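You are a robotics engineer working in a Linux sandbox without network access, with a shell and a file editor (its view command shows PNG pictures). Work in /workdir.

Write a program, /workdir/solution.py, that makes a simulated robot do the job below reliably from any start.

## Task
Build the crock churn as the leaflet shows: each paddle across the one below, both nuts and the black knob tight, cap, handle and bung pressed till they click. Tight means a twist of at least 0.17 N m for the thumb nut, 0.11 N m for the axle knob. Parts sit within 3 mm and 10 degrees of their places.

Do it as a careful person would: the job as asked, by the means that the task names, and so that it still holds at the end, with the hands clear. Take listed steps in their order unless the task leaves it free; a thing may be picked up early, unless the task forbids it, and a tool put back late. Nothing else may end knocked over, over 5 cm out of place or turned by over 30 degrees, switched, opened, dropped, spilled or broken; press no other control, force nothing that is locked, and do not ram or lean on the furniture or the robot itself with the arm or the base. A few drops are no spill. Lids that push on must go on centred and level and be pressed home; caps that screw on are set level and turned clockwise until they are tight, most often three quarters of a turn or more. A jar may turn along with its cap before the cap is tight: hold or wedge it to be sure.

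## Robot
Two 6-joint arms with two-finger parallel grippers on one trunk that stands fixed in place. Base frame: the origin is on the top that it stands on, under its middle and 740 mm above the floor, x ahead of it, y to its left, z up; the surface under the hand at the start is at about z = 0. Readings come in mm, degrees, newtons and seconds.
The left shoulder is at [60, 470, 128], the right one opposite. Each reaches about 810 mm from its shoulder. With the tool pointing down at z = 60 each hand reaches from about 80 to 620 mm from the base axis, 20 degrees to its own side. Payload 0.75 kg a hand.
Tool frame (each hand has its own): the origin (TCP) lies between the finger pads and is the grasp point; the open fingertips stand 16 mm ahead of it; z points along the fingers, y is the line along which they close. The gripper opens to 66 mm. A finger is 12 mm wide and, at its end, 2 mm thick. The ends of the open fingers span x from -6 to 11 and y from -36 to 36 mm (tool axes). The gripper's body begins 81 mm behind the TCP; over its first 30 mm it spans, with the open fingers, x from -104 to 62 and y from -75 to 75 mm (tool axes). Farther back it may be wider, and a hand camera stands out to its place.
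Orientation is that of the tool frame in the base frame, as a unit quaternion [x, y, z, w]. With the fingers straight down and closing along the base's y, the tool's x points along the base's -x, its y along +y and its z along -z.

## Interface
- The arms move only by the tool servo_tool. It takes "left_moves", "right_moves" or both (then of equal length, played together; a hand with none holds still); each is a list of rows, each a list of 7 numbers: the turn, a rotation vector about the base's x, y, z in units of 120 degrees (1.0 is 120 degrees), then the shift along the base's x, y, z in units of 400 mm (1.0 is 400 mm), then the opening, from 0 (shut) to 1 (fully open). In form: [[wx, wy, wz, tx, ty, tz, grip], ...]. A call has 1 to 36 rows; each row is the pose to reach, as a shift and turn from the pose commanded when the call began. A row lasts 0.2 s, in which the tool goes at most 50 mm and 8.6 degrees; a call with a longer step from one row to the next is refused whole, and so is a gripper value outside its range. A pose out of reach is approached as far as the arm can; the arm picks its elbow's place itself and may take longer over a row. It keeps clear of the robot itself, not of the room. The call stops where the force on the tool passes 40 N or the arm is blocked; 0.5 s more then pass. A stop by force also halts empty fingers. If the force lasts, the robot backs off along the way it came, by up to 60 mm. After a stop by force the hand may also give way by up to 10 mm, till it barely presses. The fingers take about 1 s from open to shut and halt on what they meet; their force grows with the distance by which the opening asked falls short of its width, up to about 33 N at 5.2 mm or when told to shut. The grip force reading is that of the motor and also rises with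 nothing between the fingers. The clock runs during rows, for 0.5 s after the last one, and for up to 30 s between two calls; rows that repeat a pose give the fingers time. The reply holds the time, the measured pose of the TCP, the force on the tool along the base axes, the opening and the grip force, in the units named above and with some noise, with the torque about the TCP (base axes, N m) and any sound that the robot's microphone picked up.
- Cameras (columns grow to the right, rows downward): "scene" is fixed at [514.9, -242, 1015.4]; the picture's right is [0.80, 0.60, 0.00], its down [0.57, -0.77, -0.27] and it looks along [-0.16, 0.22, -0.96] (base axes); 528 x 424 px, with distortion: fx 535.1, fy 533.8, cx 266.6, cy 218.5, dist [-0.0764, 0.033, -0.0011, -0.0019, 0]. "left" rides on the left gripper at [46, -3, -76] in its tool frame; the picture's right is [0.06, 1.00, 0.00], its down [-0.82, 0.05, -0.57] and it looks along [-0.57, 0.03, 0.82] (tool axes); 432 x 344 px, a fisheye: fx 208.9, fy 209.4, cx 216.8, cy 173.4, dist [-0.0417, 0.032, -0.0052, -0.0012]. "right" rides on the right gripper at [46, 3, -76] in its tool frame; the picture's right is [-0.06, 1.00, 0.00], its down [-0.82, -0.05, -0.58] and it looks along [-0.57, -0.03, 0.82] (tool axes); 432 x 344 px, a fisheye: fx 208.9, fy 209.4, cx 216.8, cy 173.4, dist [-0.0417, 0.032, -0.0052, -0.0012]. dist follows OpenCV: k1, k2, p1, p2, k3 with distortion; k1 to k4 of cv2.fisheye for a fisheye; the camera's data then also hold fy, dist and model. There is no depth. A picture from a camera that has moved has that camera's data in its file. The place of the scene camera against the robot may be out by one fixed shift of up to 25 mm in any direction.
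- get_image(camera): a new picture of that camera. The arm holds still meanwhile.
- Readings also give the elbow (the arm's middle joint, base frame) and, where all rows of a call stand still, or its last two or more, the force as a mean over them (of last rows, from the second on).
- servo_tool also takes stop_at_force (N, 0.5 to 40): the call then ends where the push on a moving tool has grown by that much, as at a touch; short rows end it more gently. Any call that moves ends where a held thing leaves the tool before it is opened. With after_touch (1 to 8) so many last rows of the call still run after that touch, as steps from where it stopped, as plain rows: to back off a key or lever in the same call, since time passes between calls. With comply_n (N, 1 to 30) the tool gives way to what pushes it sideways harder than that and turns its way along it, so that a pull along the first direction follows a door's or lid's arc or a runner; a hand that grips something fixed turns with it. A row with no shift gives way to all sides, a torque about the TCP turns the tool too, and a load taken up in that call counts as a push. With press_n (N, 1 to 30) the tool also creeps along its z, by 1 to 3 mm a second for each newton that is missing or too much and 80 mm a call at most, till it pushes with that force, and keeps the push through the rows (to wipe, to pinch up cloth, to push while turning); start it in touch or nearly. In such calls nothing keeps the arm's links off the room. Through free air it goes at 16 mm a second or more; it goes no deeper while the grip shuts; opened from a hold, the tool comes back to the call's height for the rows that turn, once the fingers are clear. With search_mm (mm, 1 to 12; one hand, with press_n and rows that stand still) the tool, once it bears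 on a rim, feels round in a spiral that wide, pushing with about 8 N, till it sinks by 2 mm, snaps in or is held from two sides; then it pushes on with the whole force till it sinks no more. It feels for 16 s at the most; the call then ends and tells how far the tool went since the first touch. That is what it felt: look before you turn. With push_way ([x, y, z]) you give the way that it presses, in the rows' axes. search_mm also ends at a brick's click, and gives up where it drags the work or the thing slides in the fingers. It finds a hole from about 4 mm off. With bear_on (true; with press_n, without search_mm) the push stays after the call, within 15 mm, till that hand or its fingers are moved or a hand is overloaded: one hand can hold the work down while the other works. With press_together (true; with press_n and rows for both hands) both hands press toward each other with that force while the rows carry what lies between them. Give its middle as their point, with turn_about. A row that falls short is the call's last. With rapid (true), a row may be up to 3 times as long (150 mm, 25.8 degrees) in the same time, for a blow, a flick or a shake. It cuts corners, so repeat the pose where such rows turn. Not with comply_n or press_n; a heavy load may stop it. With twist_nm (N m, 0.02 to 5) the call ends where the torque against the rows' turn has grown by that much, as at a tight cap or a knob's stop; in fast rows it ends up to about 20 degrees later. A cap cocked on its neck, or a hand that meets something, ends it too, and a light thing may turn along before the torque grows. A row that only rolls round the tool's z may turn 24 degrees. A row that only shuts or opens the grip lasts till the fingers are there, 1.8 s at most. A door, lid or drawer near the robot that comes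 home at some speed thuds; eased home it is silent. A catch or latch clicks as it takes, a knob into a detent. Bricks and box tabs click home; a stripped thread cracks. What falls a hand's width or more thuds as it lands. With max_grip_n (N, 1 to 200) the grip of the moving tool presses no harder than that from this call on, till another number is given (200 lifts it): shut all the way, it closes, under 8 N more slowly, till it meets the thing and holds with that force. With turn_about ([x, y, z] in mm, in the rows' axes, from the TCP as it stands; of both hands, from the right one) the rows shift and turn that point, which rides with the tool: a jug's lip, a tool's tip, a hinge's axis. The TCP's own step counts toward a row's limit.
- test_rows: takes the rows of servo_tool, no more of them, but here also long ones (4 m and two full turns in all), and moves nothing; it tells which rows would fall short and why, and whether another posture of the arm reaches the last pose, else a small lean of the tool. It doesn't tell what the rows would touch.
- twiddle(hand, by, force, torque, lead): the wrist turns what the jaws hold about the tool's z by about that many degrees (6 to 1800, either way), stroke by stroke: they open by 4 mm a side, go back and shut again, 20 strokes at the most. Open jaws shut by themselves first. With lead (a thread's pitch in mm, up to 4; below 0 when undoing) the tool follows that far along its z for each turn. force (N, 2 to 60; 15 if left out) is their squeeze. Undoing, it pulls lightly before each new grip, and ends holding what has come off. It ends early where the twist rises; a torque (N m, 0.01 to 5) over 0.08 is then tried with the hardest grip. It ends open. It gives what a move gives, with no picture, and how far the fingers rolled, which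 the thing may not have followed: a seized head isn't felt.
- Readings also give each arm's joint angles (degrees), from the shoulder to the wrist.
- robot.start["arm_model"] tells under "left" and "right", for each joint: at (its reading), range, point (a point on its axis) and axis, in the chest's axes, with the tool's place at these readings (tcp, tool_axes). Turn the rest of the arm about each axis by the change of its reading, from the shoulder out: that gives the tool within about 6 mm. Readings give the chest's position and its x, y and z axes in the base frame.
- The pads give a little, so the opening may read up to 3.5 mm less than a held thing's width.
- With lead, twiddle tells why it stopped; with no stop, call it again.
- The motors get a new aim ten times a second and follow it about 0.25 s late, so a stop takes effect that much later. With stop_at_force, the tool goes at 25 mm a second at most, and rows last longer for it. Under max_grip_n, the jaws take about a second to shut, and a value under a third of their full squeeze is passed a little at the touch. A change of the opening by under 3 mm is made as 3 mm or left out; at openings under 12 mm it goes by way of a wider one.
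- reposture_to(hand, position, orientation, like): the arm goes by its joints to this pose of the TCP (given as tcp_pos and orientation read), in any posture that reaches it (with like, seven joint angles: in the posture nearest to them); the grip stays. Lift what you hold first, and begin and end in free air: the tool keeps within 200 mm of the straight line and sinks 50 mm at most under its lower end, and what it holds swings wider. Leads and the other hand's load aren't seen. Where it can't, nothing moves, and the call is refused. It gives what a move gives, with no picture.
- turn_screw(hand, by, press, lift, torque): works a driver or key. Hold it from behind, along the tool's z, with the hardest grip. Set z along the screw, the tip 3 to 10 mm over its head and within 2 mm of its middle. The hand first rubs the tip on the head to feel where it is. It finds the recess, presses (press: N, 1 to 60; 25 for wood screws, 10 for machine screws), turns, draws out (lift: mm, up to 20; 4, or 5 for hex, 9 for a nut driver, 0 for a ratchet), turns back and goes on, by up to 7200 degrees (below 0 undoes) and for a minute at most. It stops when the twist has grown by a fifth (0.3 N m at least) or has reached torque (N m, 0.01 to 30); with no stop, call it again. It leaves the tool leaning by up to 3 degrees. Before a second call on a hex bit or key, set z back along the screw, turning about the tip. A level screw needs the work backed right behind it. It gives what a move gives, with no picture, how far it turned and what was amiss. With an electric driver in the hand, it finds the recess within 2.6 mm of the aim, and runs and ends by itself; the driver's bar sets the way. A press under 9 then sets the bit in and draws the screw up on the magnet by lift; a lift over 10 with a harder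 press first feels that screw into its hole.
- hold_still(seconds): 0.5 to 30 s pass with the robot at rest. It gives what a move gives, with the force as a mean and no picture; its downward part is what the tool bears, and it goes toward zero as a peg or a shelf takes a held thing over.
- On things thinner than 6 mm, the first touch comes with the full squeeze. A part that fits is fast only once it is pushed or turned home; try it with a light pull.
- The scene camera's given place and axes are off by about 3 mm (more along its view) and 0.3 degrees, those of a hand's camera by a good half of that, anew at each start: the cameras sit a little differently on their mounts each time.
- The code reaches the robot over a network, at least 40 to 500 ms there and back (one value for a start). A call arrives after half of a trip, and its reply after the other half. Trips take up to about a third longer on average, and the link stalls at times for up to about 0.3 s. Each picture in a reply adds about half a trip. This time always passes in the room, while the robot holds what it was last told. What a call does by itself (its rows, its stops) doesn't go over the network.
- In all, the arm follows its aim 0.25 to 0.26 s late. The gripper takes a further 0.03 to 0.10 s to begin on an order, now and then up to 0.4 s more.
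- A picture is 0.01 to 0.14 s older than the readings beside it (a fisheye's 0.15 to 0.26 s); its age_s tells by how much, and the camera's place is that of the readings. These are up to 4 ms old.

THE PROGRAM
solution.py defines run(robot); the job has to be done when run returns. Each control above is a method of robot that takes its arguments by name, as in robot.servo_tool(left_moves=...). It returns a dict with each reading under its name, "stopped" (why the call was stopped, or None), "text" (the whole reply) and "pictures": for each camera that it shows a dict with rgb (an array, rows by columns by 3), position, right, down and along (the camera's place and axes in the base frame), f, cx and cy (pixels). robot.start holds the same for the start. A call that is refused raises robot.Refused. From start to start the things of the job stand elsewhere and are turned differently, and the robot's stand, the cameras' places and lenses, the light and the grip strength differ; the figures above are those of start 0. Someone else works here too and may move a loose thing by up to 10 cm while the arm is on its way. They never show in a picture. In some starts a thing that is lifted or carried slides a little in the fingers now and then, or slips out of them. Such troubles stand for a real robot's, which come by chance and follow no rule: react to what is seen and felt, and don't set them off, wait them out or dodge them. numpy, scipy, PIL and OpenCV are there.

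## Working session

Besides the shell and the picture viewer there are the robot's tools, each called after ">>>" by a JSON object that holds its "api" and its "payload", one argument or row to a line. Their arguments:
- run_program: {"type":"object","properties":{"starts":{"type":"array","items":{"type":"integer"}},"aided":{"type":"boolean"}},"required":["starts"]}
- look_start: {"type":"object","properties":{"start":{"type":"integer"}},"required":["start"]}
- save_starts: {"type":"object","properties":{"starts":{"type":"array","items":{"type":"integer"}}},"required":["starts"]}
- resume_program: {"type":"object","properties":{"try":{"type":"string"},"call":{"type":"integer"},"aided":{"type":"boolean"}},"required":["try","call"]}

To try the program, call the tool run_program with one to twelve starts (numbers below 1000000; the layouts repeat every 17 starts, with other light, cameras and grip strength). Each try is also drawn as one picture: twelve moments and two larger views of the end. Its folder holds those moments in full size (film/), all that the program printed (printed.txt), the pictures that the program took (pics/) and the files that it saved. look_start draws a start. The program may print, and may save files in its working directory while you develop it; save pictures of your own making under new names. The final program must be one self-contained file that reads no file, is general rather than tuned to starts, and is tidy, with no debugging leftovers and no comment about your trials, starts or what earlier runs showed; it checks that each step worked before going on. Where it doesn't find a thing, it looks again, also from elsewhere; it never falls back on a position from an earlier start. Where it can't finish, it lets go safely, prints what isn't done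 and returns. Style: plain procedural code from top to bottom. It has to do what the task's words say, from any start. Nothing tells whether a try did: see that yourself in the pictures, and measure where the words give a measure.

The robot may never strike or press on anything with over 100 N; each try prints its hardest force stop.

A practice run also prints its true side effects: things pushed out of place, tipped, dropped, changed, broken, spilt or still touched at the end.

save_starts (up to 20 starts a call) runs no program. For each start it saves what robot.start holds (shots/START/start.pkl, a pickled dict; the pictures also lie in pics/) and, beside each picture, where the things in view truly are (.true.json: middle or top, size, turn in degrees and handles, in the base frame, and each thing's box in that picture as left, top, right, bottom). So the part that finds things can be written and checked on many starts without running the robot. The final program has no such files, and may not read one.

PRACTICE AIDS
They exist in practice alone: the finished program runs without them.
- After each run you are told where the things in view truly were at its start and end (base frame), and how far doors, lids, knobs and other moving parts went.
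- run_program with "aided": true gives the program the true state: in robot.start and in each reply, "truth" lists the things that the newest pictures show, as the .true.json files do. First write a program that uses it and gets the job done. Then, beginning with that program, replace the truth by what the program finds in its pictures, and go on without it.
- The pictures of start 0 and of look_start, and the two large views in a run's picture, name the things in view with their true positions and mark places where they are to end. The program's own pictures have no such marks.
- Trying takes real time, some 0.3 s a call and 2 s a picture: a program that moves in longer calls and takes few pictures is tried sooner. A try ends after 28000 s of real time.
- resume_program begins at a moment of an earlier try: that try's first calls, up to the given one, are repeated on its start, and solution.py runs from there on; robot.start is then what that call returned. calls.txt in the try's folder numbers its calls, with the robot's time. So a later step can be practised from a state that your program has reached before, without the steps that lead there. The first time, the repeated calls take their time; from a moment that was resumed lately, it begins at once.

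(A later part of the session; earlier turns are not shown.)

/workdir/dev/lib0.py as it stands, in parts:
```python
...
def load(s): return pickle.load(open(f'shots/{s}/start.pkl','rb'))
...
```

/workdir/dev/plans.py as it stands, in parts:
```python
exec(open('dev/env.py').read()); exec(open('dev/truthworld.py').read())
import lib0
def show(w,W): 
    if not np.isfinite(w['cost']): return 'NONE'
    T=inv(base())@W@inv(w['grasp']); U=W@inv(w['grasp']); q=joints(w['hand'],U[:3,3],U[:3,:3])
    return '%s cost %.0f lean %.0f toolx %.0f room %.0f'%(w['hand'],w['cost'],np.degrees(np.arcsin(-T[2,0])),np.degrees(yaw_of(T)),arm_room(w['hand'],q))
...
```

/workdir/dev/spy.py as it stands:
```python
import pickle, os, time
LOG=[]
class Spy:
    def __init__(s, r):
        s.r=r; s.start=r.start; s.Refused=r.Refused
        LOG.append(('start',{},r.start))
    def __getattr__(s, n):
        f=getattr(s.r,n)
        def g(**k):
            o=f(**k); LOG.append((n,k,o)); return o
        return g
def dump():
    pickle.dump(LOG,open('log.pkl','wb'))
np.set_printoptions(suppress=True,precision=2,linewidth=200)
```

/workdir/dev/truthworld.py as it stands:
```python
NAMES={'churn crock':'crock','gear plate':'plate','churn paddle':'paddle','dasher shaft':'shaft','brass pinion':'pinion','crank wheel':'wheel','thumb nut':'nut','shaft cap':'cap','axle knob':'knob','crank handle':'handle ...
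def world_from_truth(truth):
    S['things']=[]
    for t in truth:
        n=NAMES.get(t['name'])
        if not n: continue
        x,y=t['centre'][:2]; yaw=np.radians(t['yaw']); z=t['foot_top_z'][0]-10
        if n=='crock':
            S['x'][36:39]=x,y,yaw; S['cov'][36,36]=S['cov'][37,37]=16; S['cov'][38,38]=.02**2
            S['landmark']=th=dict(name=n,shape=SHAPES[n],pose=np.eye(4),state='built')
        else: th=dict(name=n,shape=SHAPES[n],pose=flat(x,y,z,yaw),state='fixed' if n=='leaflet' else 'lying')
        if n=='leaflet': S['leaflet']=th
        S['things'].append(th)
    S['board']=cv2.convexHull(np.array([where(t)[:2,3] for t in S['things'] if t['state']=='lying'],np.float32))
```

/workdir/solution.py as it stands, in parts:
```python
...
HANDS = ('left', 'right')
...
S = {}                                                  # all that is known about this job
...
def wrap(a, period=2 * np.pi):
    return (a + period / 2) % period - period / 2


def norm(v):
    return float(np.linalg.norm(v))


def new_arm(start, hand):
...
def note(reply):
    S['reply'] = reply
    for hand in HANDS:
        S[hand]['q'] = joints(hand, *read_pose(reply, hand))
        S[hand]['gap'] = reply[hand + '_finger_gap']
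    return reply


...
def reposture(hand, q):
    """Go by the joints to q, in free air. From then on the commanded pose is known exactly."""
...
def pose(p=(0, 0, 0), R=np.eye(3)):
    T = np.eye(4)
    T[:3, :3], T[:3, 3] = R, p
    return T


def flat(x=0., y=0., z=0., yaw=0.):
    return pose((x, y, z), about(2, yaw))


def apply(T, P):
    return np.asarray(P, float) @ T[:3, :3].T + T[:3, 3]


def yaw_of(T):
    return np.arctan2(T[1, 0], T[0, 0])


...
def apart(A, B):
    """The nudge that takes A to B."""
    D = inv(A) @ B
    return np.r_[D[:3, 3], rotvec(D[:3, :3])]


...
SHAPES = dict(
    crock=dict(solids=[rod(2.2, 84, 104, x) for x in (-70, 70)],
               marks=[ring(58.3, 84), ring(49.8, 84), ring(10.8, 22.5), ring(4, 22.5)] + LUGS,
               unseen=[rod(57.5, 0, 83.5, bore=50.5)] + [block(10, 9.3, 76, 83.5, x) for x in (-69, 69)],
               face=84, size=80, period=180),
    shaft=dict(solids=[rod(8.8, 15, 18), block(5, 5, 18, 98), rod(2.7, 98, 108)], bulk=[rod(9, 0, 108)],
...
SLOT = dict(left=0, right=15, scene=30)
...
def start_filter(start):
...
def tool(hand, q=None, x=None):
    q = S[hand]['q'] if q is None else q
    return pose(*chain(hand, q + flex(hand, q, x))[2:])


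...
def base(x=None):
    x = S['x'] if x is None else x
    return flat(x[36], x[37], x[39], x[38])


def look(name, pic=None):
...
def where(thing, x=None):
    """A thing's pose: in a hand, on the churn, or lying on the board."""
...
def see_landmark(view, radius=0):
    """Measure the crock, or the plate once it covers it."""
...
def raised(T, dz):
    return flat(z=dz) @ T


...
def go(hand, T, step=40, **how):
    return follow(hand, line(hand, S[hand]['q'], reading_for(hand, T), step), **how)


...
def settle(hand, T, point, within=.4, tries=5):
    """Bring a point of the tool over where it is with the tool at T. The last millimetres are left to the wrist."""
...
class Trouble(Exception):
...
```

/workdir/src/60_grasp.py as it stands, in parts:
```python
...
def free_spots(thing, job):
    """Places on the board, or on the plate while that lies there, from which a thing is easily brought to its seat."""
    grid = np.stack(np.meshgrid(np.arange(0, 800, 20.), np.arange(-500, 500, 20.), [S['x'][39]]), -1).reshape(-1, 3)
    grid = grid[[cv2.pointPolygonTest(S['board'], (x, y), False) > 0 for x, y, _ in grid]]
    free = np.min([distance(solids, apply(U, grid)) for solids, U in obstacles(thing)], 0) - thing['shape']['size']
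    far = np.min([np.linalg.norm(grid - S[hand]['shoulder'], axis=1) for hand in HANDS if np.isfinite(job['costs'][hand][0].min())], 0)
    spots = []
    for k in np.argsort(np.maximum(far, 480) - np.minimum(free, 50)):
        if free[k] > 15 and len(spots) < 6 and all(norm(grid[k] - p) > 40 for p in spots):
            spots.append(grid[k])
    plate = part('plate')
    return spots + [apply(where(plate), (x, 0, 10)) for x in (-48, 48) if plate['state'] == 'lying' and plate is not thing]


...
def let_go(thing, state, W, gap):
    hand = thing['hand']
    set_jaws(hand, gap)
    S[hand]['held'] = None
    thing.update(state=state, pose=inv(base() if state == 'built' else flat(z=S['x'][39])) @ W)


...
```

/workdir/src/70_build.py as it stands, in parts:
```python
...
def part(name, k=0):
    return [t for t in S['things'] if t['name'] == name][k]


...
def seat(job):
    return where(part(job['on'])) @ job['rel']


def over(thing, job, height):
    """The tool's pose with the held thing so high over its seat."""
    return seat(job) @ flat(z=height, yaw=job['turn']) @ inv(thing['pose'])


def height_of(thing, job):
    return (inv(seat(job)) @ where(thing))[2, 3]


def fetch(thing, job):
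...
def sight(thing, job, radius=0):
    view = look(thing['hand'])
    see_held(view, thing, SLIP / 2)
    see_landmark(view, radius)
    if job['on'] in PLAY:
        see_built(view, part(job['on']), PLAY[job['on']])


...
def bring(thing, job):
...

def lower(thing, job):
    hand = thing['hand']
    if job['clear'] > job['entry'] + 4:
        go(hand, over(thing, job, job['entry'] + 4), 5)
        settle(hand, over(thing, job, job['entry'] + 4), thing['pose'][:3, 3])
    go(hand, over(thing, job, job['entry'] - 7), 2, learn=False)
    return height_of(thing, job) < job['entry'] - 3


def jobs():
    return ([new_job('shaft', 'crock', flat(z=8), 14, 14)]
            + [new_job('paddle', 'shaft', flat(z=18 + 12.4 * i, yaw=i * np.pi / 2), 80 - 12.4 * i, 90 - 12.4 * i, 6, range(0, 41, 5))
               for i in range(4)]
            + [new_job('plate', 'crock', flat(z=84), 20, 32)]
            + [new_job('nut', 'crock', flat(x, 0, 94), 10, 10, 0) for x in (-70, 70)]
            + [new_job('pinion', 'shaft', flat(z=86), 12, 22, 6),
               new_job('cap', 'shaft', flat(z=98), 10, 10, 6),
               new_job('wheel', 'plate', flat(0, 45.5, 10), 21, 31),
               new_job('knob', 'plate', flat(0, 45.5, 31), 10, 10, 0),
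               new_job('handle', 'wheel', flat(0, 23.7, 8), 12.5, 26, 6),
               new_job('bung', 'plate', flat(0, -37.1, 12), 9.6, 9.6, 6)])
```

```bash
cd /workdir && python - <<'E'
p='src/60_grasp.py'; s=open(p).read()
s=s.replace("cv2.pointPolygonTest(S['board'], (x, y), False) > 0","cv2.pointPolygonTest(S['board'], (x, y), True) > -25")
s=s.replace("np.arange(0, 800, 20.), np.arange(-500, 500, 20.)","np.arange(0, 800, 10.), np.arange(-500, 500, 10.)")
open(p,'w').write(s)
p='dev/truthworld.py'; s=open(p).read()
s=s.replace("    S['board']=","    S['things'].append(dict(name='socket',shape=SHAPES['socket'],pose=part('shaft')['pose'].copy(),state='fixed'))\n    S['board']=")
open(p,'w').write(s)
p='/workdir/src/70_build.py'; s=open(p).read()
a=s.index("def lower("); b=s.index("def jobs(")
s=s[:a]+'''def engage(thing, job):
    """Lower the held thing past the mouth of its seat; where it stands on the rim, lift, look and try beside."""
    hand, entry = thing['hand'], job['entry']
    for dx, dy in ((0, 0), (0, 0), (.8, 0), (-.8, 0), (0, .8), (0, -.8), (1.6, 0), (-1.6, 0)):
        side = pose(tool(hand)[:3, :3] @ (dx, dy, 0))
        settle(hand, side @ over(thing, job, entry + 4), thing['pose'][:3, 3])
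        go(hand, side @ over(thing, job, entry - 7), 2, learn=False)
        if height_of(thing, job) < entry - 3:
            return
        go(hand, side @ over(thing, job, job['clear'] + 7), 6, learn=False)
        sight(thing, job)
    raise Trouble('the %s does not go on' % thing['name'])


def release(thing, job):
    hand = thing['hand']
    let_go(thing, 'built', seat(job) @ flat(yaw=job['turn']), thing['shape']['width'] + 8)
    go(hand, raised(tool(hand), job['clear'] - job['fall'] + 20), 12, learn=False)


def slide_on(thing, job):
    bring(thing, job)
    engage(thing, job)
    T = tool(thing['hand'])
    go(thing['hand'], raised(T, (job['fall'] or -3) - height_of(thing, job)), 5, learn=False)
    release(thing, job)


'''+s[b:]
open(p,'w').write(s)
E
python dev/plans.py 1 11 | cut -c1-170
mkdir -p ck; cat > dev/h.py <<'E'
import traceback, glob
def now(): return S['reply']['time_s']
def B(T): 
    D=inv(base())@T; return '[%.1f %.1f %.1f | tilt %.1f %.1f yaw %.1f]'%(*D[:3,3],*np.degrees(D[:2,2]),np.degrees(yaw_of(D)))
def key(r): return '%.2f_%.1f_%.1f'%(r['time_s'],r['left_tcp_pos'][0],r['right_tcp_pos'][0])
def checkpoint(tag):
    note(S['robot'].hold_still(seconds=.5))
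    d={k:v for k,v in S.items() if k not in('robot',)}
    pickle.dump(d,open('/workdir/ck/%s.pkl'%key(S['reply']),'wb')); print('== CHECKPOINT',tag,'call',S['calls0']+len(LOG)-1,'t',now()); dump()
def restore(robot):
    f='/workdir/ck/%s.pkl'%key(robot.start)
    if robot.start['time_s']>0:
        S.update(pickle.load(open(f,'rb')))
        for t in S['things']: t['shape']=SHAPES[t['name']]
        return True
def traced(name,show):
    f=globals()[name]
    def g(*a,**k):
        r=f(*a,**k)
        try: print('%6.1f #%d %s %s'%(now(),len(LOG)-1,name,show(r,*a,**k)))
        except Exception as e: print(name,'?',repr(e))
        return r
    globals()[name]=g
def truths(name=None):
    for n,k,o in LOG[::-1]:
        if n=='get_image' and o.get('truth'):
            c=[t for t in o['truth'] if t['name']=='churn crock']
            if c: S['tc']=flat(*c[0]['centre'][:2],10,np.radians(c[0]['yaw']))
            if 'tc' not in S: return ''
            return '; '.join('%s %s yaw %.0f tilt %s z %s'%(NAMES[t['name']],apply(inv(S['tc']),t['centre'])[:2].round(1),wrap(t['yaw']-np.degrees(yaw_of(S['tc'])),360),t['tilt'],np.array(t['foot_top_z'])-10) for t in o['truth'] if t['name'] in NAMES and NAMES[t['name']]==name)
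    return ''
def G_(T): 
    D=T@np.diag([1,-1,-1,1]); return '%s rot %s'%(T[:3,3].round(2),np.degrees(np.r_[D[:2,2],yaw_of(D)]).round(1))
def extra(r): return [l for l in r['text'].split('\n') if not l.startswith(('left_','right_','time_s','chest','truth')) and l.strip()]
traced('see_lying',lambda r,v,t,*a:'%s %s %.2f %s'%(t['name'],r,t.get('score',0),B(where(t))))
traced('see_held',lambda r,v,t,*a:'%s %.2f %s gap %.1f'%(t['name'],r,G_(t['pose']),S[t['hand']]['gap']))
traced('see_landmark',lambda r,*a:'%.2f %s'%(r,np.r_[S['x'][36:38],np.degrees(S['x'][38]),S['x'][39]].round(1)))
traced('see_built',lambda r,v,t,*a:'%s %.2f %s'%(t['name'],r,B(where(t))))
traced('settle',lambda r,h,T,p,*a:'%.2f askew %s'%(r,np.degrees(apart(tool(h),T)[3:]).round(1)))
def _go(r,h,T,*a,**k):
    t=S[h]['held']
    return '%s miss %s F %s %s %s'%(h,(inv(base())[:3,:3]@(tool(h)[:3,3]-T[:3,3])).round(1),r[h+'_wrist_force'],B(where(t)) if t else '',extra(r) or '')
traced('go',_go)
traced('travel',lambda r,h,T,**k:'%s miss %s'%(h,(tool(h)[:3,3]-T[:3,3]).round(1)))
traced('set_jaws',lambda r,h,g,**k:'%.1f -> %.1f %s'%(g,S[h]['gap'],extra(S['reply']) or ''))
traced('plan_direct',lambda r,*a:'%s %.0f'%(r.get('hand'),r['cost'])) if 0 else 0
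def begin(robot):
    robot=Spy(robot); S['robot']=robot; st=robot.start
    if restore(robot):
        S['calls0']=0; return
    for h in HANDS: new_arm(st,h)
    note(st); S['calls0']=0; S['done']=0
    start_filter(st); world_from_truth(st['truth'])
    for h in HANDS: reposture(h,S[h]['q'])
E
cat > dev/e8.py <<'E'
def run(robot):
    begin(robot)
    try:
        for n,job in enumerate(jobs()):
            if n<S['done']: continue
            if n>=6: break
            thing=min([t for t in S['things'] if t['name']==job['name'] and t['state']=='lying'],key=lambda t:norm((where(t)-seat(job))[:2,3]))
            print('-----',n,job['name'])
            fetch(thing,job)
            slide_on(thing,job)
            v=look(thing['hand']); print('TRUTH',truths(job['name'])); see_landmark(v)
            S['done']=n+1; checkpoint(job['name'])
    except Exception: print(traceback.format_exc())
    for h in HANDS: print(h,np.degrees(S['x'][SLOT[h]:SLOT[h]+9]))
    dump()
E
cat > mk <<'E'
#!/bin/sh
cd /workdir; cat src/*.py dev/truthworld.py dev/spy.py dev/h.py dev/$1.py > solution.py; python -m py_compile solution.py
E
chmod +x mk; ./mk e8
```

```text
start 1
shaft [145.  50.]  right cost 20 lean 0 toolx 90 room 56 turn 0 fall 0 0.1s
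paddle [-180.  -85.] relay right cost 24 lean 12 toolx 60 room 14 shoved 21 to [-192.   30.   22.] 75;  right cost 38 lean 0 toolx 60 room 64 turn -180 fall 10 0.8s
paddle [-180. -147.] relay right cost 51 lean 36 toolx 60 room 11 shoved 27 to [-288.   30.   22.] 45;  right cost 33 lean 0 toolx 60 room 56 turn 0 fall 0 0.8s
paddle [-305.  -85.] relay right cost 30 lean 18 toolx 60 room 13 shoved 21 to [-192.   30.   22.] 75;  right cost 24 lean 0 toolx 60 room 64 turn 0 fall 0 0.8s
paddle [-305. -146.] relay right cost 63 lean 36 toolx 60 room 3 shoved 27 to [-288.   30.   22.] 45;  right cost 21 lean 0 toolx 60 room 56 turn -180 fall 0 0.7s
plate [-240.   30.]  right cost 20 lean 0 toolx 90 room 40 turn 0 fall 0 0.2s
nut [ 145. -139.] relay left cost 10 lean 0 toolx -0 room 428 shoved -0 NONE 0.5s
nut [ 207. -139.]  left cost 20 lean 0 toolx -15 room 430 turn 0 fall 0 0.0s
pinion [145. -70.] relay left cost 15 lean 0 toolx 18 room 341 shoved 0 NONE 0.3s
cap [207. -70.] relay left cost 10 lean 0 toolx -15 room 342 shoved 0 NONE 0.5s
wheel [270.  30.]  right cost 36 lean 6 toolx 105 room 9 turn 0 fall 0 0.3s
knob [ 270. -140.] relay left cost 10 lean 0 toolx -15 room 436 shoved 0 NONE 0.3s
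handle [ 330. -139.] relay left cost 10 lean 0 toolx -15 room 458 shoved 0 NONE 0.3s
bung [301. -70.] relay left cost 10 lean 0 toolx -30 room 360 shoved 0 NONE 0.4s
start 11
shaft [145.  51.]  right cost 20 lean 0 toolx 90 room 56 turn 0 fall 0 0.1s
paddle [-180.  -84.] relay right cost 23 lean 12 toolx 60 room 16 shoved 21 to [-193.   30.   22.] 76;  right cost 38 lean 0 toolx 61 room 62 turn -180 fall 10 0.8s
paddle [-180. -147.] relay right cost 51 lean 36 toolx 60 room 12 shoved 27 to [-289.   30.   22.] 46;  right cost 33 lean 0 toolx 61 room 57 turn 0 fall 0 0.8s
paddle [-305.  -85.] relay right cost 29 lean 18 toolx 60 room 17 shoved 21 to [-193.   30.   22.] 76;  right cost 24 lean 0 toolx 61 room 62 turn 0 fall 0 0.8s
paddle [-305. -147.] relay right cost 57 lean 36 toolx 60 room 5 shoved 27 to [-289.   30.   22.] 46;  right cost 21 lean 0 toolx 61 room 57 turn -180 fall 0 0.7s
plate [-241.   30.]  right cost 20 lean 0 toolx 90 room 43 turn 0 fall 0 0.2s
nut [ 145. -140.] relay left cost 10 lean 0 toolx -0 room 443 shoved -0 NONE 0.6s
nut [ 208. -139.]  left cost 20 lean 0 toolx -0 room 448 turn -15 fall 0 0.1s
pinion [145. -69.] relay left cost 15 lean 0 toolx 18 room 354 shoved 0 NONE 0.3s
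cap [207. -69.] relay left cost 10 lean 0 toolx -15 room 360 shoved 0 NONE 0.5s
wheel [269.  31.]  right cost 45 lean 12 toolx 105 room 23 turn 0 fall 0 0.3s
knob [ 270. -140.] relay left cost 10 lean 0 toolx -0 room 457 shoved -0 NONE 0.3s
handle [ 330. -139.] relay left cost 10 lean 0 toolx -15 room 483 shoved 0 NONE 0.4s
bung [300. -69.] relay left cost 10 lean 0 toolx -15 room 382 shoved 0 NONE 0.4s
```

>>> {"api": "run_program", "payload": {
  "starts": [1,0],
  "aided": true
}}

```text
start 1: the program ran to its end; ended at 364 s after 227 calls; force stops 0; side effects: none; picture: runs/010_start1/film.png
truly, at the start (base frame, mm): churn crock middle [322.0, -60.0, 62.0], turned 135.0 degrees; dasher shaft middle [184.0, 7.0, 64.0], turned 135.0 degrees; churn paddle middle [598.0, -216.0, 17.0], turned 135.0 degrees; churn paddle middle [509.0, -127.0, 17.0], turned 135.0 degrees; churn paddle middle [641.0, -172.0, 17.0], turned 135.0 degrees; churn paddle middle [553.0, -83.0, 17.0], turned 135.0 degrees; gear plate middle [470.0, -251.0, 42.0], turned 135.0 degrees; brass pinion middle [269.0, 92.0, 16.0], turned 135.0 degrees; crank wheel middle [110.0, 110.0, 21.0], turned 135.0 degrees; thumb nut middle [318.0, 141.0, 16.0], turned 135.0 degrees; thumb nut middle [274.0, 185.0, 16.0], turned 135.0 degrees; shaft cap middle [225.0, 136.0, 17.0], turned 135.0 degrees; axle knob middle [230.0, 230.0, 16.0], turned 135.0 degrees; crank handle middle [187.0, 272.0, 35.0], turned 135.0 degrees; cork bung middle [159.0, 202.0, 21.0], turned 135.0 degrees; crock churn leaflet middle [162.0, -227.0, 133.0], turned 136.0 degrees
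truly, at the end (base frame, mm): churn crock middle [322.0, -60.0, 62.0], turned 135.0 degrees; dasher shaft middle [322.0, -60.0, 72.0], turned 132.0 degrees; churn paddle middle [322.0, -60.0, 83.0], turned -135.0 degrees; gear plate middle [321.0, -60.0, 115.0], turned 135.0 degrees; brass pinion middle [269.0, 92.0, 16.0], turned 135.0 degrees; crank wheel middle [110.0, 110.0, 21.0], turned 135.0 degrees; thumb nut middle [318.0, 142.0, 16.0], turned 135.0 degrees; thumb nut middle [274.0, 185.0, 16.0], turned 135.0 degrees; shaft cap middle [225.0, 136.0, 17.0], turned 135.0 degrees; axle knob middle [230.0, 230.0, 16.0], turned 135.0 degrees; crank handle middle [187.0, 272.0, 35.0], turned 135.0 degrees; cork bung middle [159.0, 202.0, 21.0], turned 135.0 degrees; crock churn board middle [350.0, -32.0, 13.0], turned 135.0 degrees; crock churn leaflet middle [162.0, -227.0, 133.0], turned 136.0 degrees
07  0.27 28.03] rot [ 0.8  0.1 89.9] gap 25.4
 336.6 #208 travel right miss [-4.2 -2.  -0.9]
 336.6 #209 see_held plate 0.71 [35.98  0.2  28.08] rot [ 0.6  0.2 89.9] gap 25.4
 336.6 #209 see_landmark 0.00 [322.7 -59.7 135.3   9. ]
 338.3 #210 go right miss [ 0.8 -1.4  0.2] F [-7.0, -9.6, -5.5] [0.8 -1.5 123.1 | tilt -0.1 0.2 yaw 0.1] ["right joints allow a turn about the tool's z of: [160.0, -190.0]"]
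 338.3 #211 see_held plate 0.64 [36.11  0.04 27.72] rot [ 1.4  0.1 89.8] gap 25.4
 338.3 #211 see_landmark 0.00 [322.7 -59.7 135.3   9. ]
 339.9 #212 go right miss [ 0.9 -2.3 -1.1] F [3.4, 5.0, -2.4] [0.9 -2.4 118.8 | tilt -0.3 0.2 yaw 0.2] ["right joints allow a turn about the tool's z of: [160.0, -190.0]"]
 341.5 #213 go right miss [ 0.2 -0.8  2.3] F [-4.7, -7.4, -6.6] [0.3 -0.8 122.2 | tilt -0.1 0.1 yaw -0.2] ["right joints allow a turn about the tool's z of: [160.0, -190.0]"]
 342.9 #214 go right miss [ 0.1 -1.6  5.2] F [-3.6, -5.2, -5.5] [0.3 -1.7 125.0 | tilt -0.1 0.2 yaw -0.1] ["right joints allow a turn about the tool's z of: [160.0, -190.0]"]
 344.2 #215 go right miss [-0.2 -0.3  2.2] F [0.6, 1.5, -1.8] [-0.0 -0.3 122.1 | tilt -0.1 0.1 yaw -0.2] ["right joints allow a turn about the tool's z of: [160.0, -190.0]"]
 345.6 #216 go right miss [-0.4  0.8 -1.2] F [-1.8, -1.8, -4.6] [-0.2 0.9 119.0 | tilt 0.0 -0.3 yaw -0.3] ["right joints allow a turn about the tool's z of: [160.0, -190.0]"]
 345.6 #216 settle 0.97 askew [-0.  -0.3 -0.3]
 347.1 #217 go right miss [-0.6 -0.9 -0.6] F [4.4, 6.4, -0.6] [-0.5 -0.9 107.4 | tilt 0.1 0.0 yaw -0.1] ["right joints allow a turn about the tool's z of: [160.0, -190.0]"]
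 355.0 #221 settle 0.70 askew [-0.1  0.  -0.3]
 357.5 #222 go right miss [-0.1  0.2 -1.1] F [4.3, 6.0, -1.0] [0.2 0.1 95.9 | tilt -0.2 0.0 yaw -0.2] ["right joints allow a turn about the tool's z of: [160.0, -190.0]"]
 359.5 #223 go right miss [-0.1  0.1  3.5] F [-1.0, 0.2, 4.4] [-0.1 0.2 84.4 | tilt -0.0 0.1 yaw -0.1] ["right joints allow a turn about the tool's z of: [160.0, -190.0]"]
 360.4 #224 set_jaws 34.0 -> 34.4 ["right joints allow a turn about the tool's z of: [160.0, -190.0]"]
 362.8 #225 go right miss [-0.6 -0.9 -0.5] F [-7.3, -10.2, -4.5]  ["right joints allow a turn about the tool's z of: [160.0, -190.0]"]
TRUTH plate [0.7 0.7] yaw 0 tilt 0 z [ 85. 126.]
 362.8 #226 see_landmark 0.62 [322.7 -59.8 135.3   8.9]
== CHECKPOINT plate call 227 t 363.9
left [0. 0. 0. 0. 0. 0. 0. 0. 0.]
right [-0.37 -0.21 -0.19  1.02  0.04 -3.36  0.03 -0.14 -0.36]

start 0: the program ran to its end; ended at 299 s after 179 calls; force stops 0; side effects: none; picture: runs/010_start0/film.png
truly, at the start (base frame, mm): churn crock middle [290.0, 31.0, 62.0], turned 46.0 degrees; dasher shaft middle [355.0, 170.0, 64.0], turned 46.0 degrees; churn paddle middle [139.0, -247.0, 17.0], turned 46.0 degrees; churn paddle middle [226.0, -158.0, 17.0], turned 46.0 degrees; churn paddle middle [183.0, -290.0, 17.0], turned 46.0 degrees; churn paddle middle [270.0, -201.0, 17.0], turned 46.0 degrees; gear plate middle [101.0, -121.0, 42.0], turned 46.0 degrees; brass pinion middle [441.0, 86.0, 16.0], turned 46.0 degrees; crank wheel middle [456.0, 246.0, 21.0], turned 46.0 degrees; thumb nut middle [491.0, 38.0, 16.0], turned 46.0 degrees; thumb nut middle [535.0, 82.0, 16.0], turned 46.0 degrees; shaft cap middle [484.0, 131.0, 17.0], turned 46.0 degrees; axle knob middle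 [578.0, 127.0, 16.0], turned 46.0 degrees; crank handle middle [620.0, 171.0, 35.0], turned 46.0 degrees; cork bung middle [549.0, 198.0, 21.0], turned 46.0 degrees; crock churn leaflet middle [169.0, 226.0, 133.0], turned 45.0 degrees
truly, at the end (base frame, mm): churn crock middle [290.0, 31.0, 62.0], turned 46.0 degrees; dasher shaft middle [290.0, 31.0, 72.0], turned 47.0 degrees; churn paddle middle [290.0, 32.0, 70.0], turned 47.0 degrees; churn paddle middle [290.0, 32.0, 44.0], turned 47.0 degrees; churn paddle middle [290.0, 32.0, 83.0], turned 136.0 degrees; gear plate middle [290.0, 32.0, 115.0], turned 46.0 degrees; brass pinion middle [441.0, 86.0, 16.0], turned 46.0 degrees; crank wheel middle [456.0, 246.0, 21.0], turned 46.0 degrees; thumb nut middle [491.0, 38.0, 16.0], turned 46.0 degrees; thumb nut middle [535.0, 82.0, 16.0], turned 46.0 degrees; shaft cap middle [484.0, 131.0, 17.0], turned 46.0 degrees; axle knob middle [578.0, 128.0, 16.0], turned 46.0 degrees; crank handle middle [620.0, 171.0, 35.0], turned 46.0 degrees; cork bung middle [549.0, 198.0, 21.0], turned 46.0 degrees; crock churn board middle [319.0, 3.0, 13.0], turned 46.0 degrees; crock churn leaflet middle [169.0, 226.0, 133.0], turned 45.0 degrees
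220.0, -130.0]"]
 272.3 #163 see_held plate 0.81 [-30.97  18.38  26.92] rot [  -0.    -0.4 -120.2] gap 25.3
 272.3 #163 see_landmark 0.58 [286.1  30.4  45.1   9.3]
 274.0 #164 go right miss [ 0.3 -0.4  2.5] F [7.9, 14.2, 2.5] [0.5 -0.3 122.6 | tilt -0.5 -0.1 yaw -0.0] ["right joints allow a turn about the tool's z of: [220.0, -130.0]"]
 275.4 #165 go right miss [-1.3 -1.2  1.6] F [-4.8, -9.3, -5.7] [-1.4 -1.3 121.6 | tilt 0.2 0.1 yaw -0.0] ["right joints allow a turn about the tool's z of: [220.0, -130.0]"]
 276.9 #166 go right miss [-0.6 -0.9  7.1] F [-10.4, -17.1, -7.5] [-0.4 -0.9 127.1 | tilt -0.4 0.0 yaw -0.0] ["right joints allow a turn about the tool's z of: [220.0, -130.0]"]
 278.4 #167 go right miss [-0.  -0.2  2. ] F [4.4, 8.7, 2.0] [0.1 -0.2 122.1 | tilt -0.4 -0.1 yaw -0.0] ["right joints allow a turn about the tool's z of: [220.0, -130.0]"]
 279.8 #168 go right miss [-0.6 -0.4  1.7] F [-5.1, -8.1, -4.4] [-0.5 -0.4 121.7 | tilt -0.1 -0.0 yaw -0.0] ["right joints allow a turn about the tool's z of: [220.0, -130.0]"]
 279.8 #168 settle 0.65 askew [-0.1  0.1 -0. ]
 281.5 #169 go right miss [-0.5 -0.2 -1.9] F [0.7, 1.0, -4.0] [-0.5 -0.2 106.0 | tilt 0.2 0.1 yaw -0.1] ["right joints allow a turn about the tool's z of: [220.0, -130.0]"]
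 283.0 #170 go right miss [-0.3 -0.2  3.9] F [-4.9, -9.9, -6.7] [-0.1 -0.1 111.9 | tilt -0.4 -0.1 yaw 0.1] ["right joints allow a turn about the tool's z of: [220.0, -130.0]"]
 284.4 #171 go right miss [ 1.5  0.8 -0.1] F [5.8, 10.4, 2.4] [1.6 0.8 107.9 | tilt -0.5 -0.1 yaw 0.1] ["right joints allow a turn about the tool's z of: [220.0, -130.0]"]
 288.5 #173 settle 1.47 askew [-0.5  0.3  0.1]
 291.4 #174 go right miss [ 1.5  0.4 -0.5] F [7.7, 14.1, 1.0] [1.6 0.6 96.6 | tilt -0.2 -0.3 yaw -0.0] ["right joints allow a turn about the tool's z of: [220.0, -130.0]"]
 293.7 #175 go right miss [0.8 0.  3. ] F [8.2, 13.9, 5.5] [2.6 0.7 84.1 | tilt -0.8 -0.4 yaw 0.1] ["right joints allow a turn about the tool's z of: [220.0, -130.0]"]
 294.7 #176 set_jaws 34.0 -> 34.4 ["right joints allow a turn about the tool's z of: [220.0, -130.0]"]
 297.2 #177 go right miss [ 0.2 -0.2  7.5] F [-10.1, -16.8, -6.5]  ["right joints allow a turn about the tool's z of: [220.0, -130.0]"]
TRUTH plate [0.7 0.7] yaw 0 tilt 0 z [ 85. 126.]
 297.2 #178 see_landmark 0.59 [286.1  30.4  45.2   9.2]
== CHECKPOINT plate call 179 t 298.6
left [-1.08 -0.76 -0.41  2.91  1.01 -0.42 -0.14 -0.37 -0.08]
right [ 0.89 -0.23 -0.07 -1.65  0.03  2.    0.21  0.21 -0.66]
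```

```bash
cd /workdir && sed -i "s/if not l.startswith(('left_','right_','time_s','chest','truth')) and l.strip()/if not l.startswith(('left_','right_','time_s','chest','truth')) and l.strip() and 'joints allow' not in l/" dev/h.py; sed -E 's/ \["(right|left) joints allow[^"]*"\]//' runs/010_start1/printed.txt | cut -c1-150 | head -150
```

```text
----- 0 shaft
   5.8 #4 travel left miss [ 0.2  1.1 -4.7]
   8.5 #5 travel right miss [  0.1  -2.8 -12.1]
   8.5 #6 see_lying shaft True 0.67 [144.1 48.7 0.0 | tilt 0.0 0.0 yaw -4.1]
  10.0 #7 go right miss [-1.6  1.1 -1. ] F [-3.1, -10.8, -2.4] 
  10.0 #8 see_lying shaft True 0.74 [143.9 48.6 0.0 | tilt 0.0 0.0 yaw -3.2]
  11.5 #9 go right miss [ 1.1  0.2 -2.1] F [0.1, 1.1, -2.1] 
  12.9 #10 go right miss [ 1.6 -1.2  3.7] F [0.3, -1.3, 0.1] 
  14.2 #11 go right miss [ 1.  -1.9  1.7] F [1.1, 7.2, 2.4] 
  15.8 #12 go right miss [ 0.4 -0.1  0.5] F [-1.0, -5.1, -1.2] 
  15.8 #12 settle 0.45 askew [ 0.1 -0.1 -0. ]
  18.1 #13 go right miss [ 0.2 -0.8 -5.1] F [0.3, 6.4, 1.6] 
  19.3 #14 set_jaws 0.0 -> 9.1
  21.4 #15 go right miss [ 0.6 -0.5 -6.4] F [1.7, 7.7, -1.2] [144.4 49.0 28.7 | tilt 0.1 -0.1 yaw -3.2]
  21.4 #16 see_held shaft 0.65 [-1.88  0.08 88.74] rot [-1.2  0.2 91.2] gap 9.1
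  25.7 #17 travel right miss [ 0.9 -0.8 -2.1]
  25.7 #18 see_held shaft 0.64 [-1.99 -0.16 88.78] rot [-1.6  0.  91.5] gap 9.1
  25.7 #18 see_landmark 0.65 [322.3 -59.8 134.4  10. ]
  27.4 #19 go right miss [-0.7  1.5 -1.6] F [0.8, 0.4, -2.2] [-0.8 2.1 27.4 | tilt 0.1 -0.4 yaw -0.2]
  27.4 #20 see_held shaft 0.60 [-1.77 -0.05 88.86] rot [-1.4  0.  92.3] gap 9.1
  27.4 #20 see_landmark 0.65 [322.2 -60.  134.4   9.8]
  28.9 #21 go right miss [-0.2  0.   0.2] F [3.1, 5.5, -0.8] [-0.2 -0.3 26.2 | tilt -0.0 0.2 yaw -0.2]
  28.9 #21 settle 0.33 askew [ 0.   0.2 -0.2]
  28.9 #21 settle 0.33 askew [ 0.   0.2 -0.2]
  31.5 #22 go right miss [-0.5 -0.4 -1.6] F [-0.1, 0.2, -1.2] [-0.8 -0.1 13.4 | tilt 0.2 -0.2 yaw 0.2]
  33.0 #23 go right miss [0.1 0.  0.7] F [5.3, 9.9, 4.9] [-0.3 -0.5 5.7 | tilt -0.1 0.1 yaw 0.2]
  34.0 #24 set_jaws 18.0 -> 18.1
  35.9 #25 go right miss [-0.  -0.1  2.2] F [1.7, 2.6, -2.7] 
TRUTH shaft [0.7 0.7] yaw 2 tilt 0 z [  8. 116.]
  35.9 #26 see_landmark 0.65 [322.2 -60.2 134.7   9.3]
== CHECKPOINT shaft call 27 t 37.1
----- 1 paddle
  41.2 #28 travel right miss [-0.4  0.5  0.6]
  41.2 #29 see_lying paddle True 0.82 [-180.0 -86.3 0.0 | tilt 0.0 0.0 yaw 0.1]
  43.3 #30 go right miss [ 1.   1.8 -2.1] F [-4.6, -3.5, -0.4] 
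  43.3 #31 see_lying paddle True 0.75 [-180.4 -85.7 0.0 | tilt 0.0 0.0 yaw 0.1]
  44.8 #32 go right miss [ 1.4 -1.4 -0.5] F [6.1, 5.9, -2.2] 
  48.7 #34 settle 0.40 askew [-0.   0.1  0. ]
  50.2 #35 go right miss [ 0.4  1.  -0.2] F [-4.1, -3.0, 1.1] 
  51.6 #36 set_jaws 0.0 -> 22.8
  53.8 #37 go right miss [-0.1  1.7 -1.5] F [1.0, 1.8, -3.0] [-181.0 -84.8 28.7 | tilt 0.1 -0.2 yaw 24.0]
  53.8 #38 see_held paddle 0.63 [ 4.01  0.38 18.25] rot [11.   2.  42.4] gap 22.8
  57.7 #39 travel right miss [0.1 1.5 4.4]
  59.7 #40 go right miss [-1.3 -0.7 -1.3] F [-0.4, 0.2, 0.0] [-193.0 29.0 24.7 | tilt 0.1 0.3 yaw 75.2]
  61.2 #41 go right miss [-1.  -1.4  3.1] F [2.6, 0.9, 5.1] [-192.7 28.3 22.1 | tilt 0.2 0.7 yaw 75.2]
  63.0 #42 set_jaws 38.0 -> 37.8
  65.2 #43 go right miss [ 1.5 -0.1 -0.3] F [0.1, -0.4, -3.2] 
  68.2 #44 travel right miss [ 0.7 -1.2  1.2]
  68.2 #45 see_lying paddle True 0.69 [-192.5 28.8 22.0 | tilt 0.0 0.0 yaw 75.6]
  70.3 #46 go right miss [ 0.6 -0.9 -2.6] F [5.2, 3.8, -0.8] 
  70.3 #47 see_lying paddle True 0.75 [-192.9 28.7 22.0 | tilt 0.0 0.0 yaw 75.6]
  71.8 #48 go right miss [ 1.3 -0.3  2.8] F [6.5, 6.0, 0.2] 
  73.1 #49 go right miss [0.5 0.5 1.2] F [-8.8, -5.1, -1.3] 
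  73.1 #49 settle 0.71 askew [0. 0. 0.]
  75.1 #50 go right miss [ 0.8  1.7 -0.9] F [-6.1, -3.1, -1.0] 
  76.2 #51 set_jaws 0.0 -> 22.4
  78.4 #52 go right miss [-0.3  0.2 -0.6] F [6.6, 3.3, -1.1] [-194.3 27.1 52.3 | tilt 0.4 0.4 yaw 75.7]
  78.4 #53 see_held paddle 0.66 [-1.95  0.1  16.9 ] rot [ -0.3  -0.1 -15. ] gap 22.4
  84.0 #55 travel right miss [-1.   1.1  1.3]
  84.0 #56 see_held paddle 0.61 [-1.96 -0.1  17.09] rot [ -0.1  -0.3 -15.1] gap 22.4
  84.0 #56 see_landmark 0.64 [322.3 -60.  134.8   9.5]
  84.0 #56 see_built shaft 0.52 [0.3 -0.1 8.0 | tilt -0.3 0.1 yaw -1.8]
  85.8 #57 go right miss [ 1.4  1.  -2.3] F [4.7, 8.0, 1.7] [1.2 1.1 120.7 | tilt -0.4 -0.1 yaw 178.3]
  85.8 #58 see_held paddle 0.63 [-2.22 -0.04 17.6 ] rot [  0.2  -0.6 -14.9] gap 22.4
  85.8 #58 see_landmark 0.67 [322.3 -60.  134.8   9.3]
  85.8 #58 see_built shaft 0.55 [0.6 -0.2 8.0 | tilt 0.4 -0.4 yaw -1.4]
  89.2 #60 go right miss [ 0.1 -0.1  0.2] F [-1.1, -1.0, 0.5] [1.5 -1.0 120.2 | tilt 0.3 -0.3 yaw 178.6]
  89.2 #60 settle 0.20 askew [0.  0.1 0. ]
  90.8 #61 go right miss [-0.2  1.5 -0.2] F [-4.9, -8.5, -2.6] [1.1 0.7 109.9 | tilt 0.5 -0.7 yaw 178.6]
  98.6 #65 settle 0.34 askew [-0.1 -0.1  0.1]
 101.2 #66 go right miss [0.7 0.4 0.2] F [0.2, -0.2, 0.2] [1.9 -0.3 99.3 | tilt 0.3 -0.4 yaw 178.7]
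 105.1 #67 go right miss [-0.6  0.7 -0.4] F [-1.6, -4.7, -0.3] [1.3 0.3 35.6 | tilt 0.4 -0.3 yaw 178.6]
 106.5 #68 set_jaws 32.0 -> 32.4
 109.7 #69 go right miss [0.5 0.7 0.2] F [-0.3, -0.8, -2.5] 
TRUTH paddle [-305.5  -84.9] yaw 0 tilt 0 z [ 0. 13.]; paddle [1.4 1.4] yaw 179 tilt 3 z [25. 43.]; paddle [-304.8 -146.4] yaw 0 tilt 0 z [ 0. 13.]; p
 109.7 #70 see_landmark 0.73 [322.4 -60.  134.9   9.3]
== CHECKPOINT paddle call 71 t 110.8
----- 2 paddle
 117.0 #72 travel right miss [-2.2  0.1 -4.9]
 117.0 #73 see_lying paddle True 0.83 [-180.6 -149.2 0.0 | tilt 0.0 0.0 yaw -0.4]
 118.8 #74 go right miss [1.3 0.  1.9] F [0.0, -0.7, 1.5] 
 118.8 #75 see_lying paddle True 0.74 [-180.9 -149.4 0.0 | tilt 0.0 0.0 yaw 0.1]
 120.3 #76 go right miss [ 0.9 -0.4  1.1] F [-1.8, -0.7, 0.3] 
 122.2 #77 settle 0.41 askew [ 0.3 -0.  -0. ]
 124.4 #78 go right miss [ 0.1 -0.6  0.4] F [-2.0, -2.6, 0.1] 
 125.7 #79 set_jaws 0.0 -> 22.7
 127.7 #80 go right miss [ 0.7 -1.2 -3.3] F [1.9, 1.7, -3.5] [-179.9 -150.2 26.2 | tilt -0.1 -0.1 yaw 18.1]
 127.7 #81 see_held paddle 0.65 [ 9.   -0.1  20.86] rot [33.3 -0.7 46.7] gap 22.7
 131.4 #82 travel right miss [3.2 0.6 1.4]
 133.4 #83 go right miss [1.3 2.7 3.7] F [3.0, 2.0, 0.5] [-286.3 33.1 29.7 | tilt 0.0 0.3 yaw 30.3]
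 135.5 #84 go right miss [-0.  -1.1  2.9] F [-4.7, -0.1, 0.7] [-287.5 29.2 21.9 | tilt -0.2 0.5 yaw 29.9]
 136.9 #85 set_jaws 38.0 -> 37.7
 139.1 #86 go right miss [-0.1  2.5  2. ] F [-2.3, -2.1, -3.7] 
 141.9 #87 travel right miss [ 2.5  0.6 -1.7]
 141.9 #88 see_lying paddle True 0.81 [-286.2 31.3 22.0 | tilt 0.0 0.0 yaw 31.7]
 143.6 #89 go right miss [-0.2  0.8  1.1] F [-3.1, -1.9, 1.2] 
 143.6 #90 see_lying paddle True 0.72 [-286.7 31.1 22.0 | tilt 0.0 0.0 yaw 31.9]
 143.6 #90 settle 0.95 askew [ 0.   0.1 -0.4]
 145.7 #91 go right miss [ 0.4  0.5 -1.1] F [-3.1, -0.9, 0.2] 
 146.8 #92 set_jaws 0.0 -> 22.4
 149.0 #93 go right miss [ 0.4  1.3 -4.1] F [-2.7, -1.9, -3.3] [-286.7 32.0 49.1 | tilt -0.4 -0.3 yaw 32.2]
 149.0 #94 see_held paddle 0.55 [-0.21  0.49 16.69] rot [-1.9  2.5 15.4] gap 22.4
 152.5 #95 travel right miss [-1.7  0.5 -0.4]
 152.5 #96 see_held paddle 0.56 [ 0.51  0.02 16.7 ] rot [-0.1  2.3 14.8] gap 22.4
 152.5 #96 see_landmark 0.71 [322.5 -59.9 134.9   9.2]
 152.5 #96 see_built shaft 0.23 [0.6 -0.2 8.0 | tilt 0.4 -0.4 yaw -1.4]
 154.2 #97 go right miss [-0.1 -1.1 -0.7] F [1.9, 1.6, -0.9] [1.3 -2.0 122.3 | tilt 0.3 -0.2 yaw 88.4]
 154.2 #98 see_held paddle 0.60 [-0.03 -0.06 17.01] rot [-0.7  2.  14.8] gap 22.4
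 154.2 #98 see_landmark 0.70 [322.5 -60.  134.9   9.1]
 154.2 #98 see_built shaft 0.41 [0.6 -0.2 8.0 | tilt 0.4 -0.4 yaw -1.4]
 155.7 #99 go right miss [ 0.7 -1.2  0.9] F [-3.0, -3.3, -2.1] [2.0 -2.1 121.0 | tilt 0.4 -0.3 yaw 88.5]
 159.6 #101 settle 0.21 askew [ 0.1 -0.3 -0. ]
 161.0 #102 go right miss [-0.9 -0.2  0.8] F [5.0, 7.8, 1.5] [0.4 -1.1 110.9 | tilt 0.4 -0.2 yaw 88.7]
 168.2 #106 go right miss [-0.7  0.6  1.6] F [-2.8, -6.0, -3.0] [0.6 -0.3 111.7 | tilt 0.4 -0.3 yaw 88.7]
 168.2 #106 settle 0.89 askew [0.  0.  0.1]
 170.9 #107 go right miss [ 0.1 -0.8  0. ] F [-0.5, -0.2, -0.8] [1.4 -1.7 99.0 | tilt 0.4 -0.2 yaw 88.6]
 174.7 #108 go right miss [ 0.1 -0.5  1.7] F [1.1, 1.0, 1.2] [1.5 -2.2 45.1 | tilt 0.4 -0.2 yaw 88.7]
 175.7 #109 set_jaws 32.0 -> 32.4
 178.6 #110 go right miss [-1.   2.2 -2.4] F [-0.9, -0.9, -4.1] 
TRUTH paddle [-305.5  -84.9] yaw 0 tilt 0 z [ 0. 13.]; paddle [1.4 0. ] yaw 179 tilt 4 z [25. 43.]; paddle [-304.8 -146.4] yaw 0 tilt 0 z [ 0. 13.]; p
 178.6 #111 see_landmark 0.71 [322.5 -60.  134.8   8.7]
== CHECKPOINT paddle call 112 t 179.8
----- 3 paddle
 184.2 #113 travel right miss [ 1.1 -1.9  0.8]
 184.2 #114 see_lying paddle True 0.79 [-305.2 -86.1 0.0 | tilt 0.0 0.0 yaw -0.0]
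 186.3 #115 go right miss [-1.   0.2 -0.1] F [-1.1, -2.7, 0.3] 
 186.3 #116 see_lying paddle True 0.74 [-305.5 -86.3 0.0 | tilt 0.0 0.0 yaw 0.1]
 186.3 #116 settle 0.86 askew [ 0.  -0.1 -0.3]
 188.0 #117 go right miss [-0.4  0.8 -1.2] F [10.0, 4.7, 2.9] 
 189.3 #118 set_jaws 0.0 -> 22.8
 191.5 #119 go right miss [ 1.   1.9 -4.6] F [6.7, 4.2, -1.8] [-304.6 -84.5 26.5 | tilt -0.2 -0.6 yaw 20.9]
 191.5 #120 see_held paddle 0.60 [ 3.52  0.13 19.3 ] rot [15.5  0.3 41.8] gap 22.7
 195.6 #121 travel right miss [-0.2 -2.1 -0.3]
 197.5 #122 go right miss [-0.2 -1.6  2.3] F [2.6, 1.7, -0.3] [-191.6 28.6 28.3 | tilt -0.1 0.6 yaw 74.9]
 199.7 #123 go right miss [-0.6 -1.4  3.2] F [1.5, 0.6, 2.1] [-192.2 28.8 22.2 | tilt 0.1 0.4 yaw 74.8]
 200.6 #124 set_jaws 38.0 -> 37.7
 202.8 #125 go right miss [-1.1 -2.1  2.4] F [2.4, 1.1, -2.0] 
 206.0 #126 travel right miss [-2.4 -0.9 -0.6]
 206.0 #127 see_lying paddle True 0.68 [-192.1 30.6 22.0 | tilt 0.0 0.0 yaw 76.0]
 207.7 #128 go right miss [1.1 0.4 3.2] F [-6.1, -4.2, -0.1] 
 207.7 #129 see_lying paddle True 0.73 [-192.4 30.1 22.0 | tilt 0.0 0.0 yaw 76.0]
 209.2 #130 go right miss [ 0.5  0.  -1.4] F [-6.6, -4.9, -0.1] 
 209.2 #130 settle 0.55 askew [ 0.1 -0.1 -0.1]
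 210.7 #131 go right miss [-0.7 -1.8  0.2] F [-1.7, -1.3, 0.5] 
 211.9 #132 set_jaws 0.0 -> 22.4
 214.1 #133 go right miss [ 0.3 -0.4 -3.4] F [0.3, -0.4, -3.9] [-191.1 31.4 48.4 | tilt -0.2 -0.3 yaw 75.8]
 214.1 #134 see_held paddle 0.48 [ 0.04 -0.97 19.08] rot [ -7.9  -5.4 -16.2] gap 22.4
 219.1 #135 travel right miss [ 1.   2.  -2.1]
 219.1 #136 see_held paddle 0.55 [ 2.39 -0.42 17.95] rot [ -0.5  -3.2 -15. ] gap 22.4
 219.1 #136 see_landmark 0.73 [322.4 -60.1 134.9   8.9]
```

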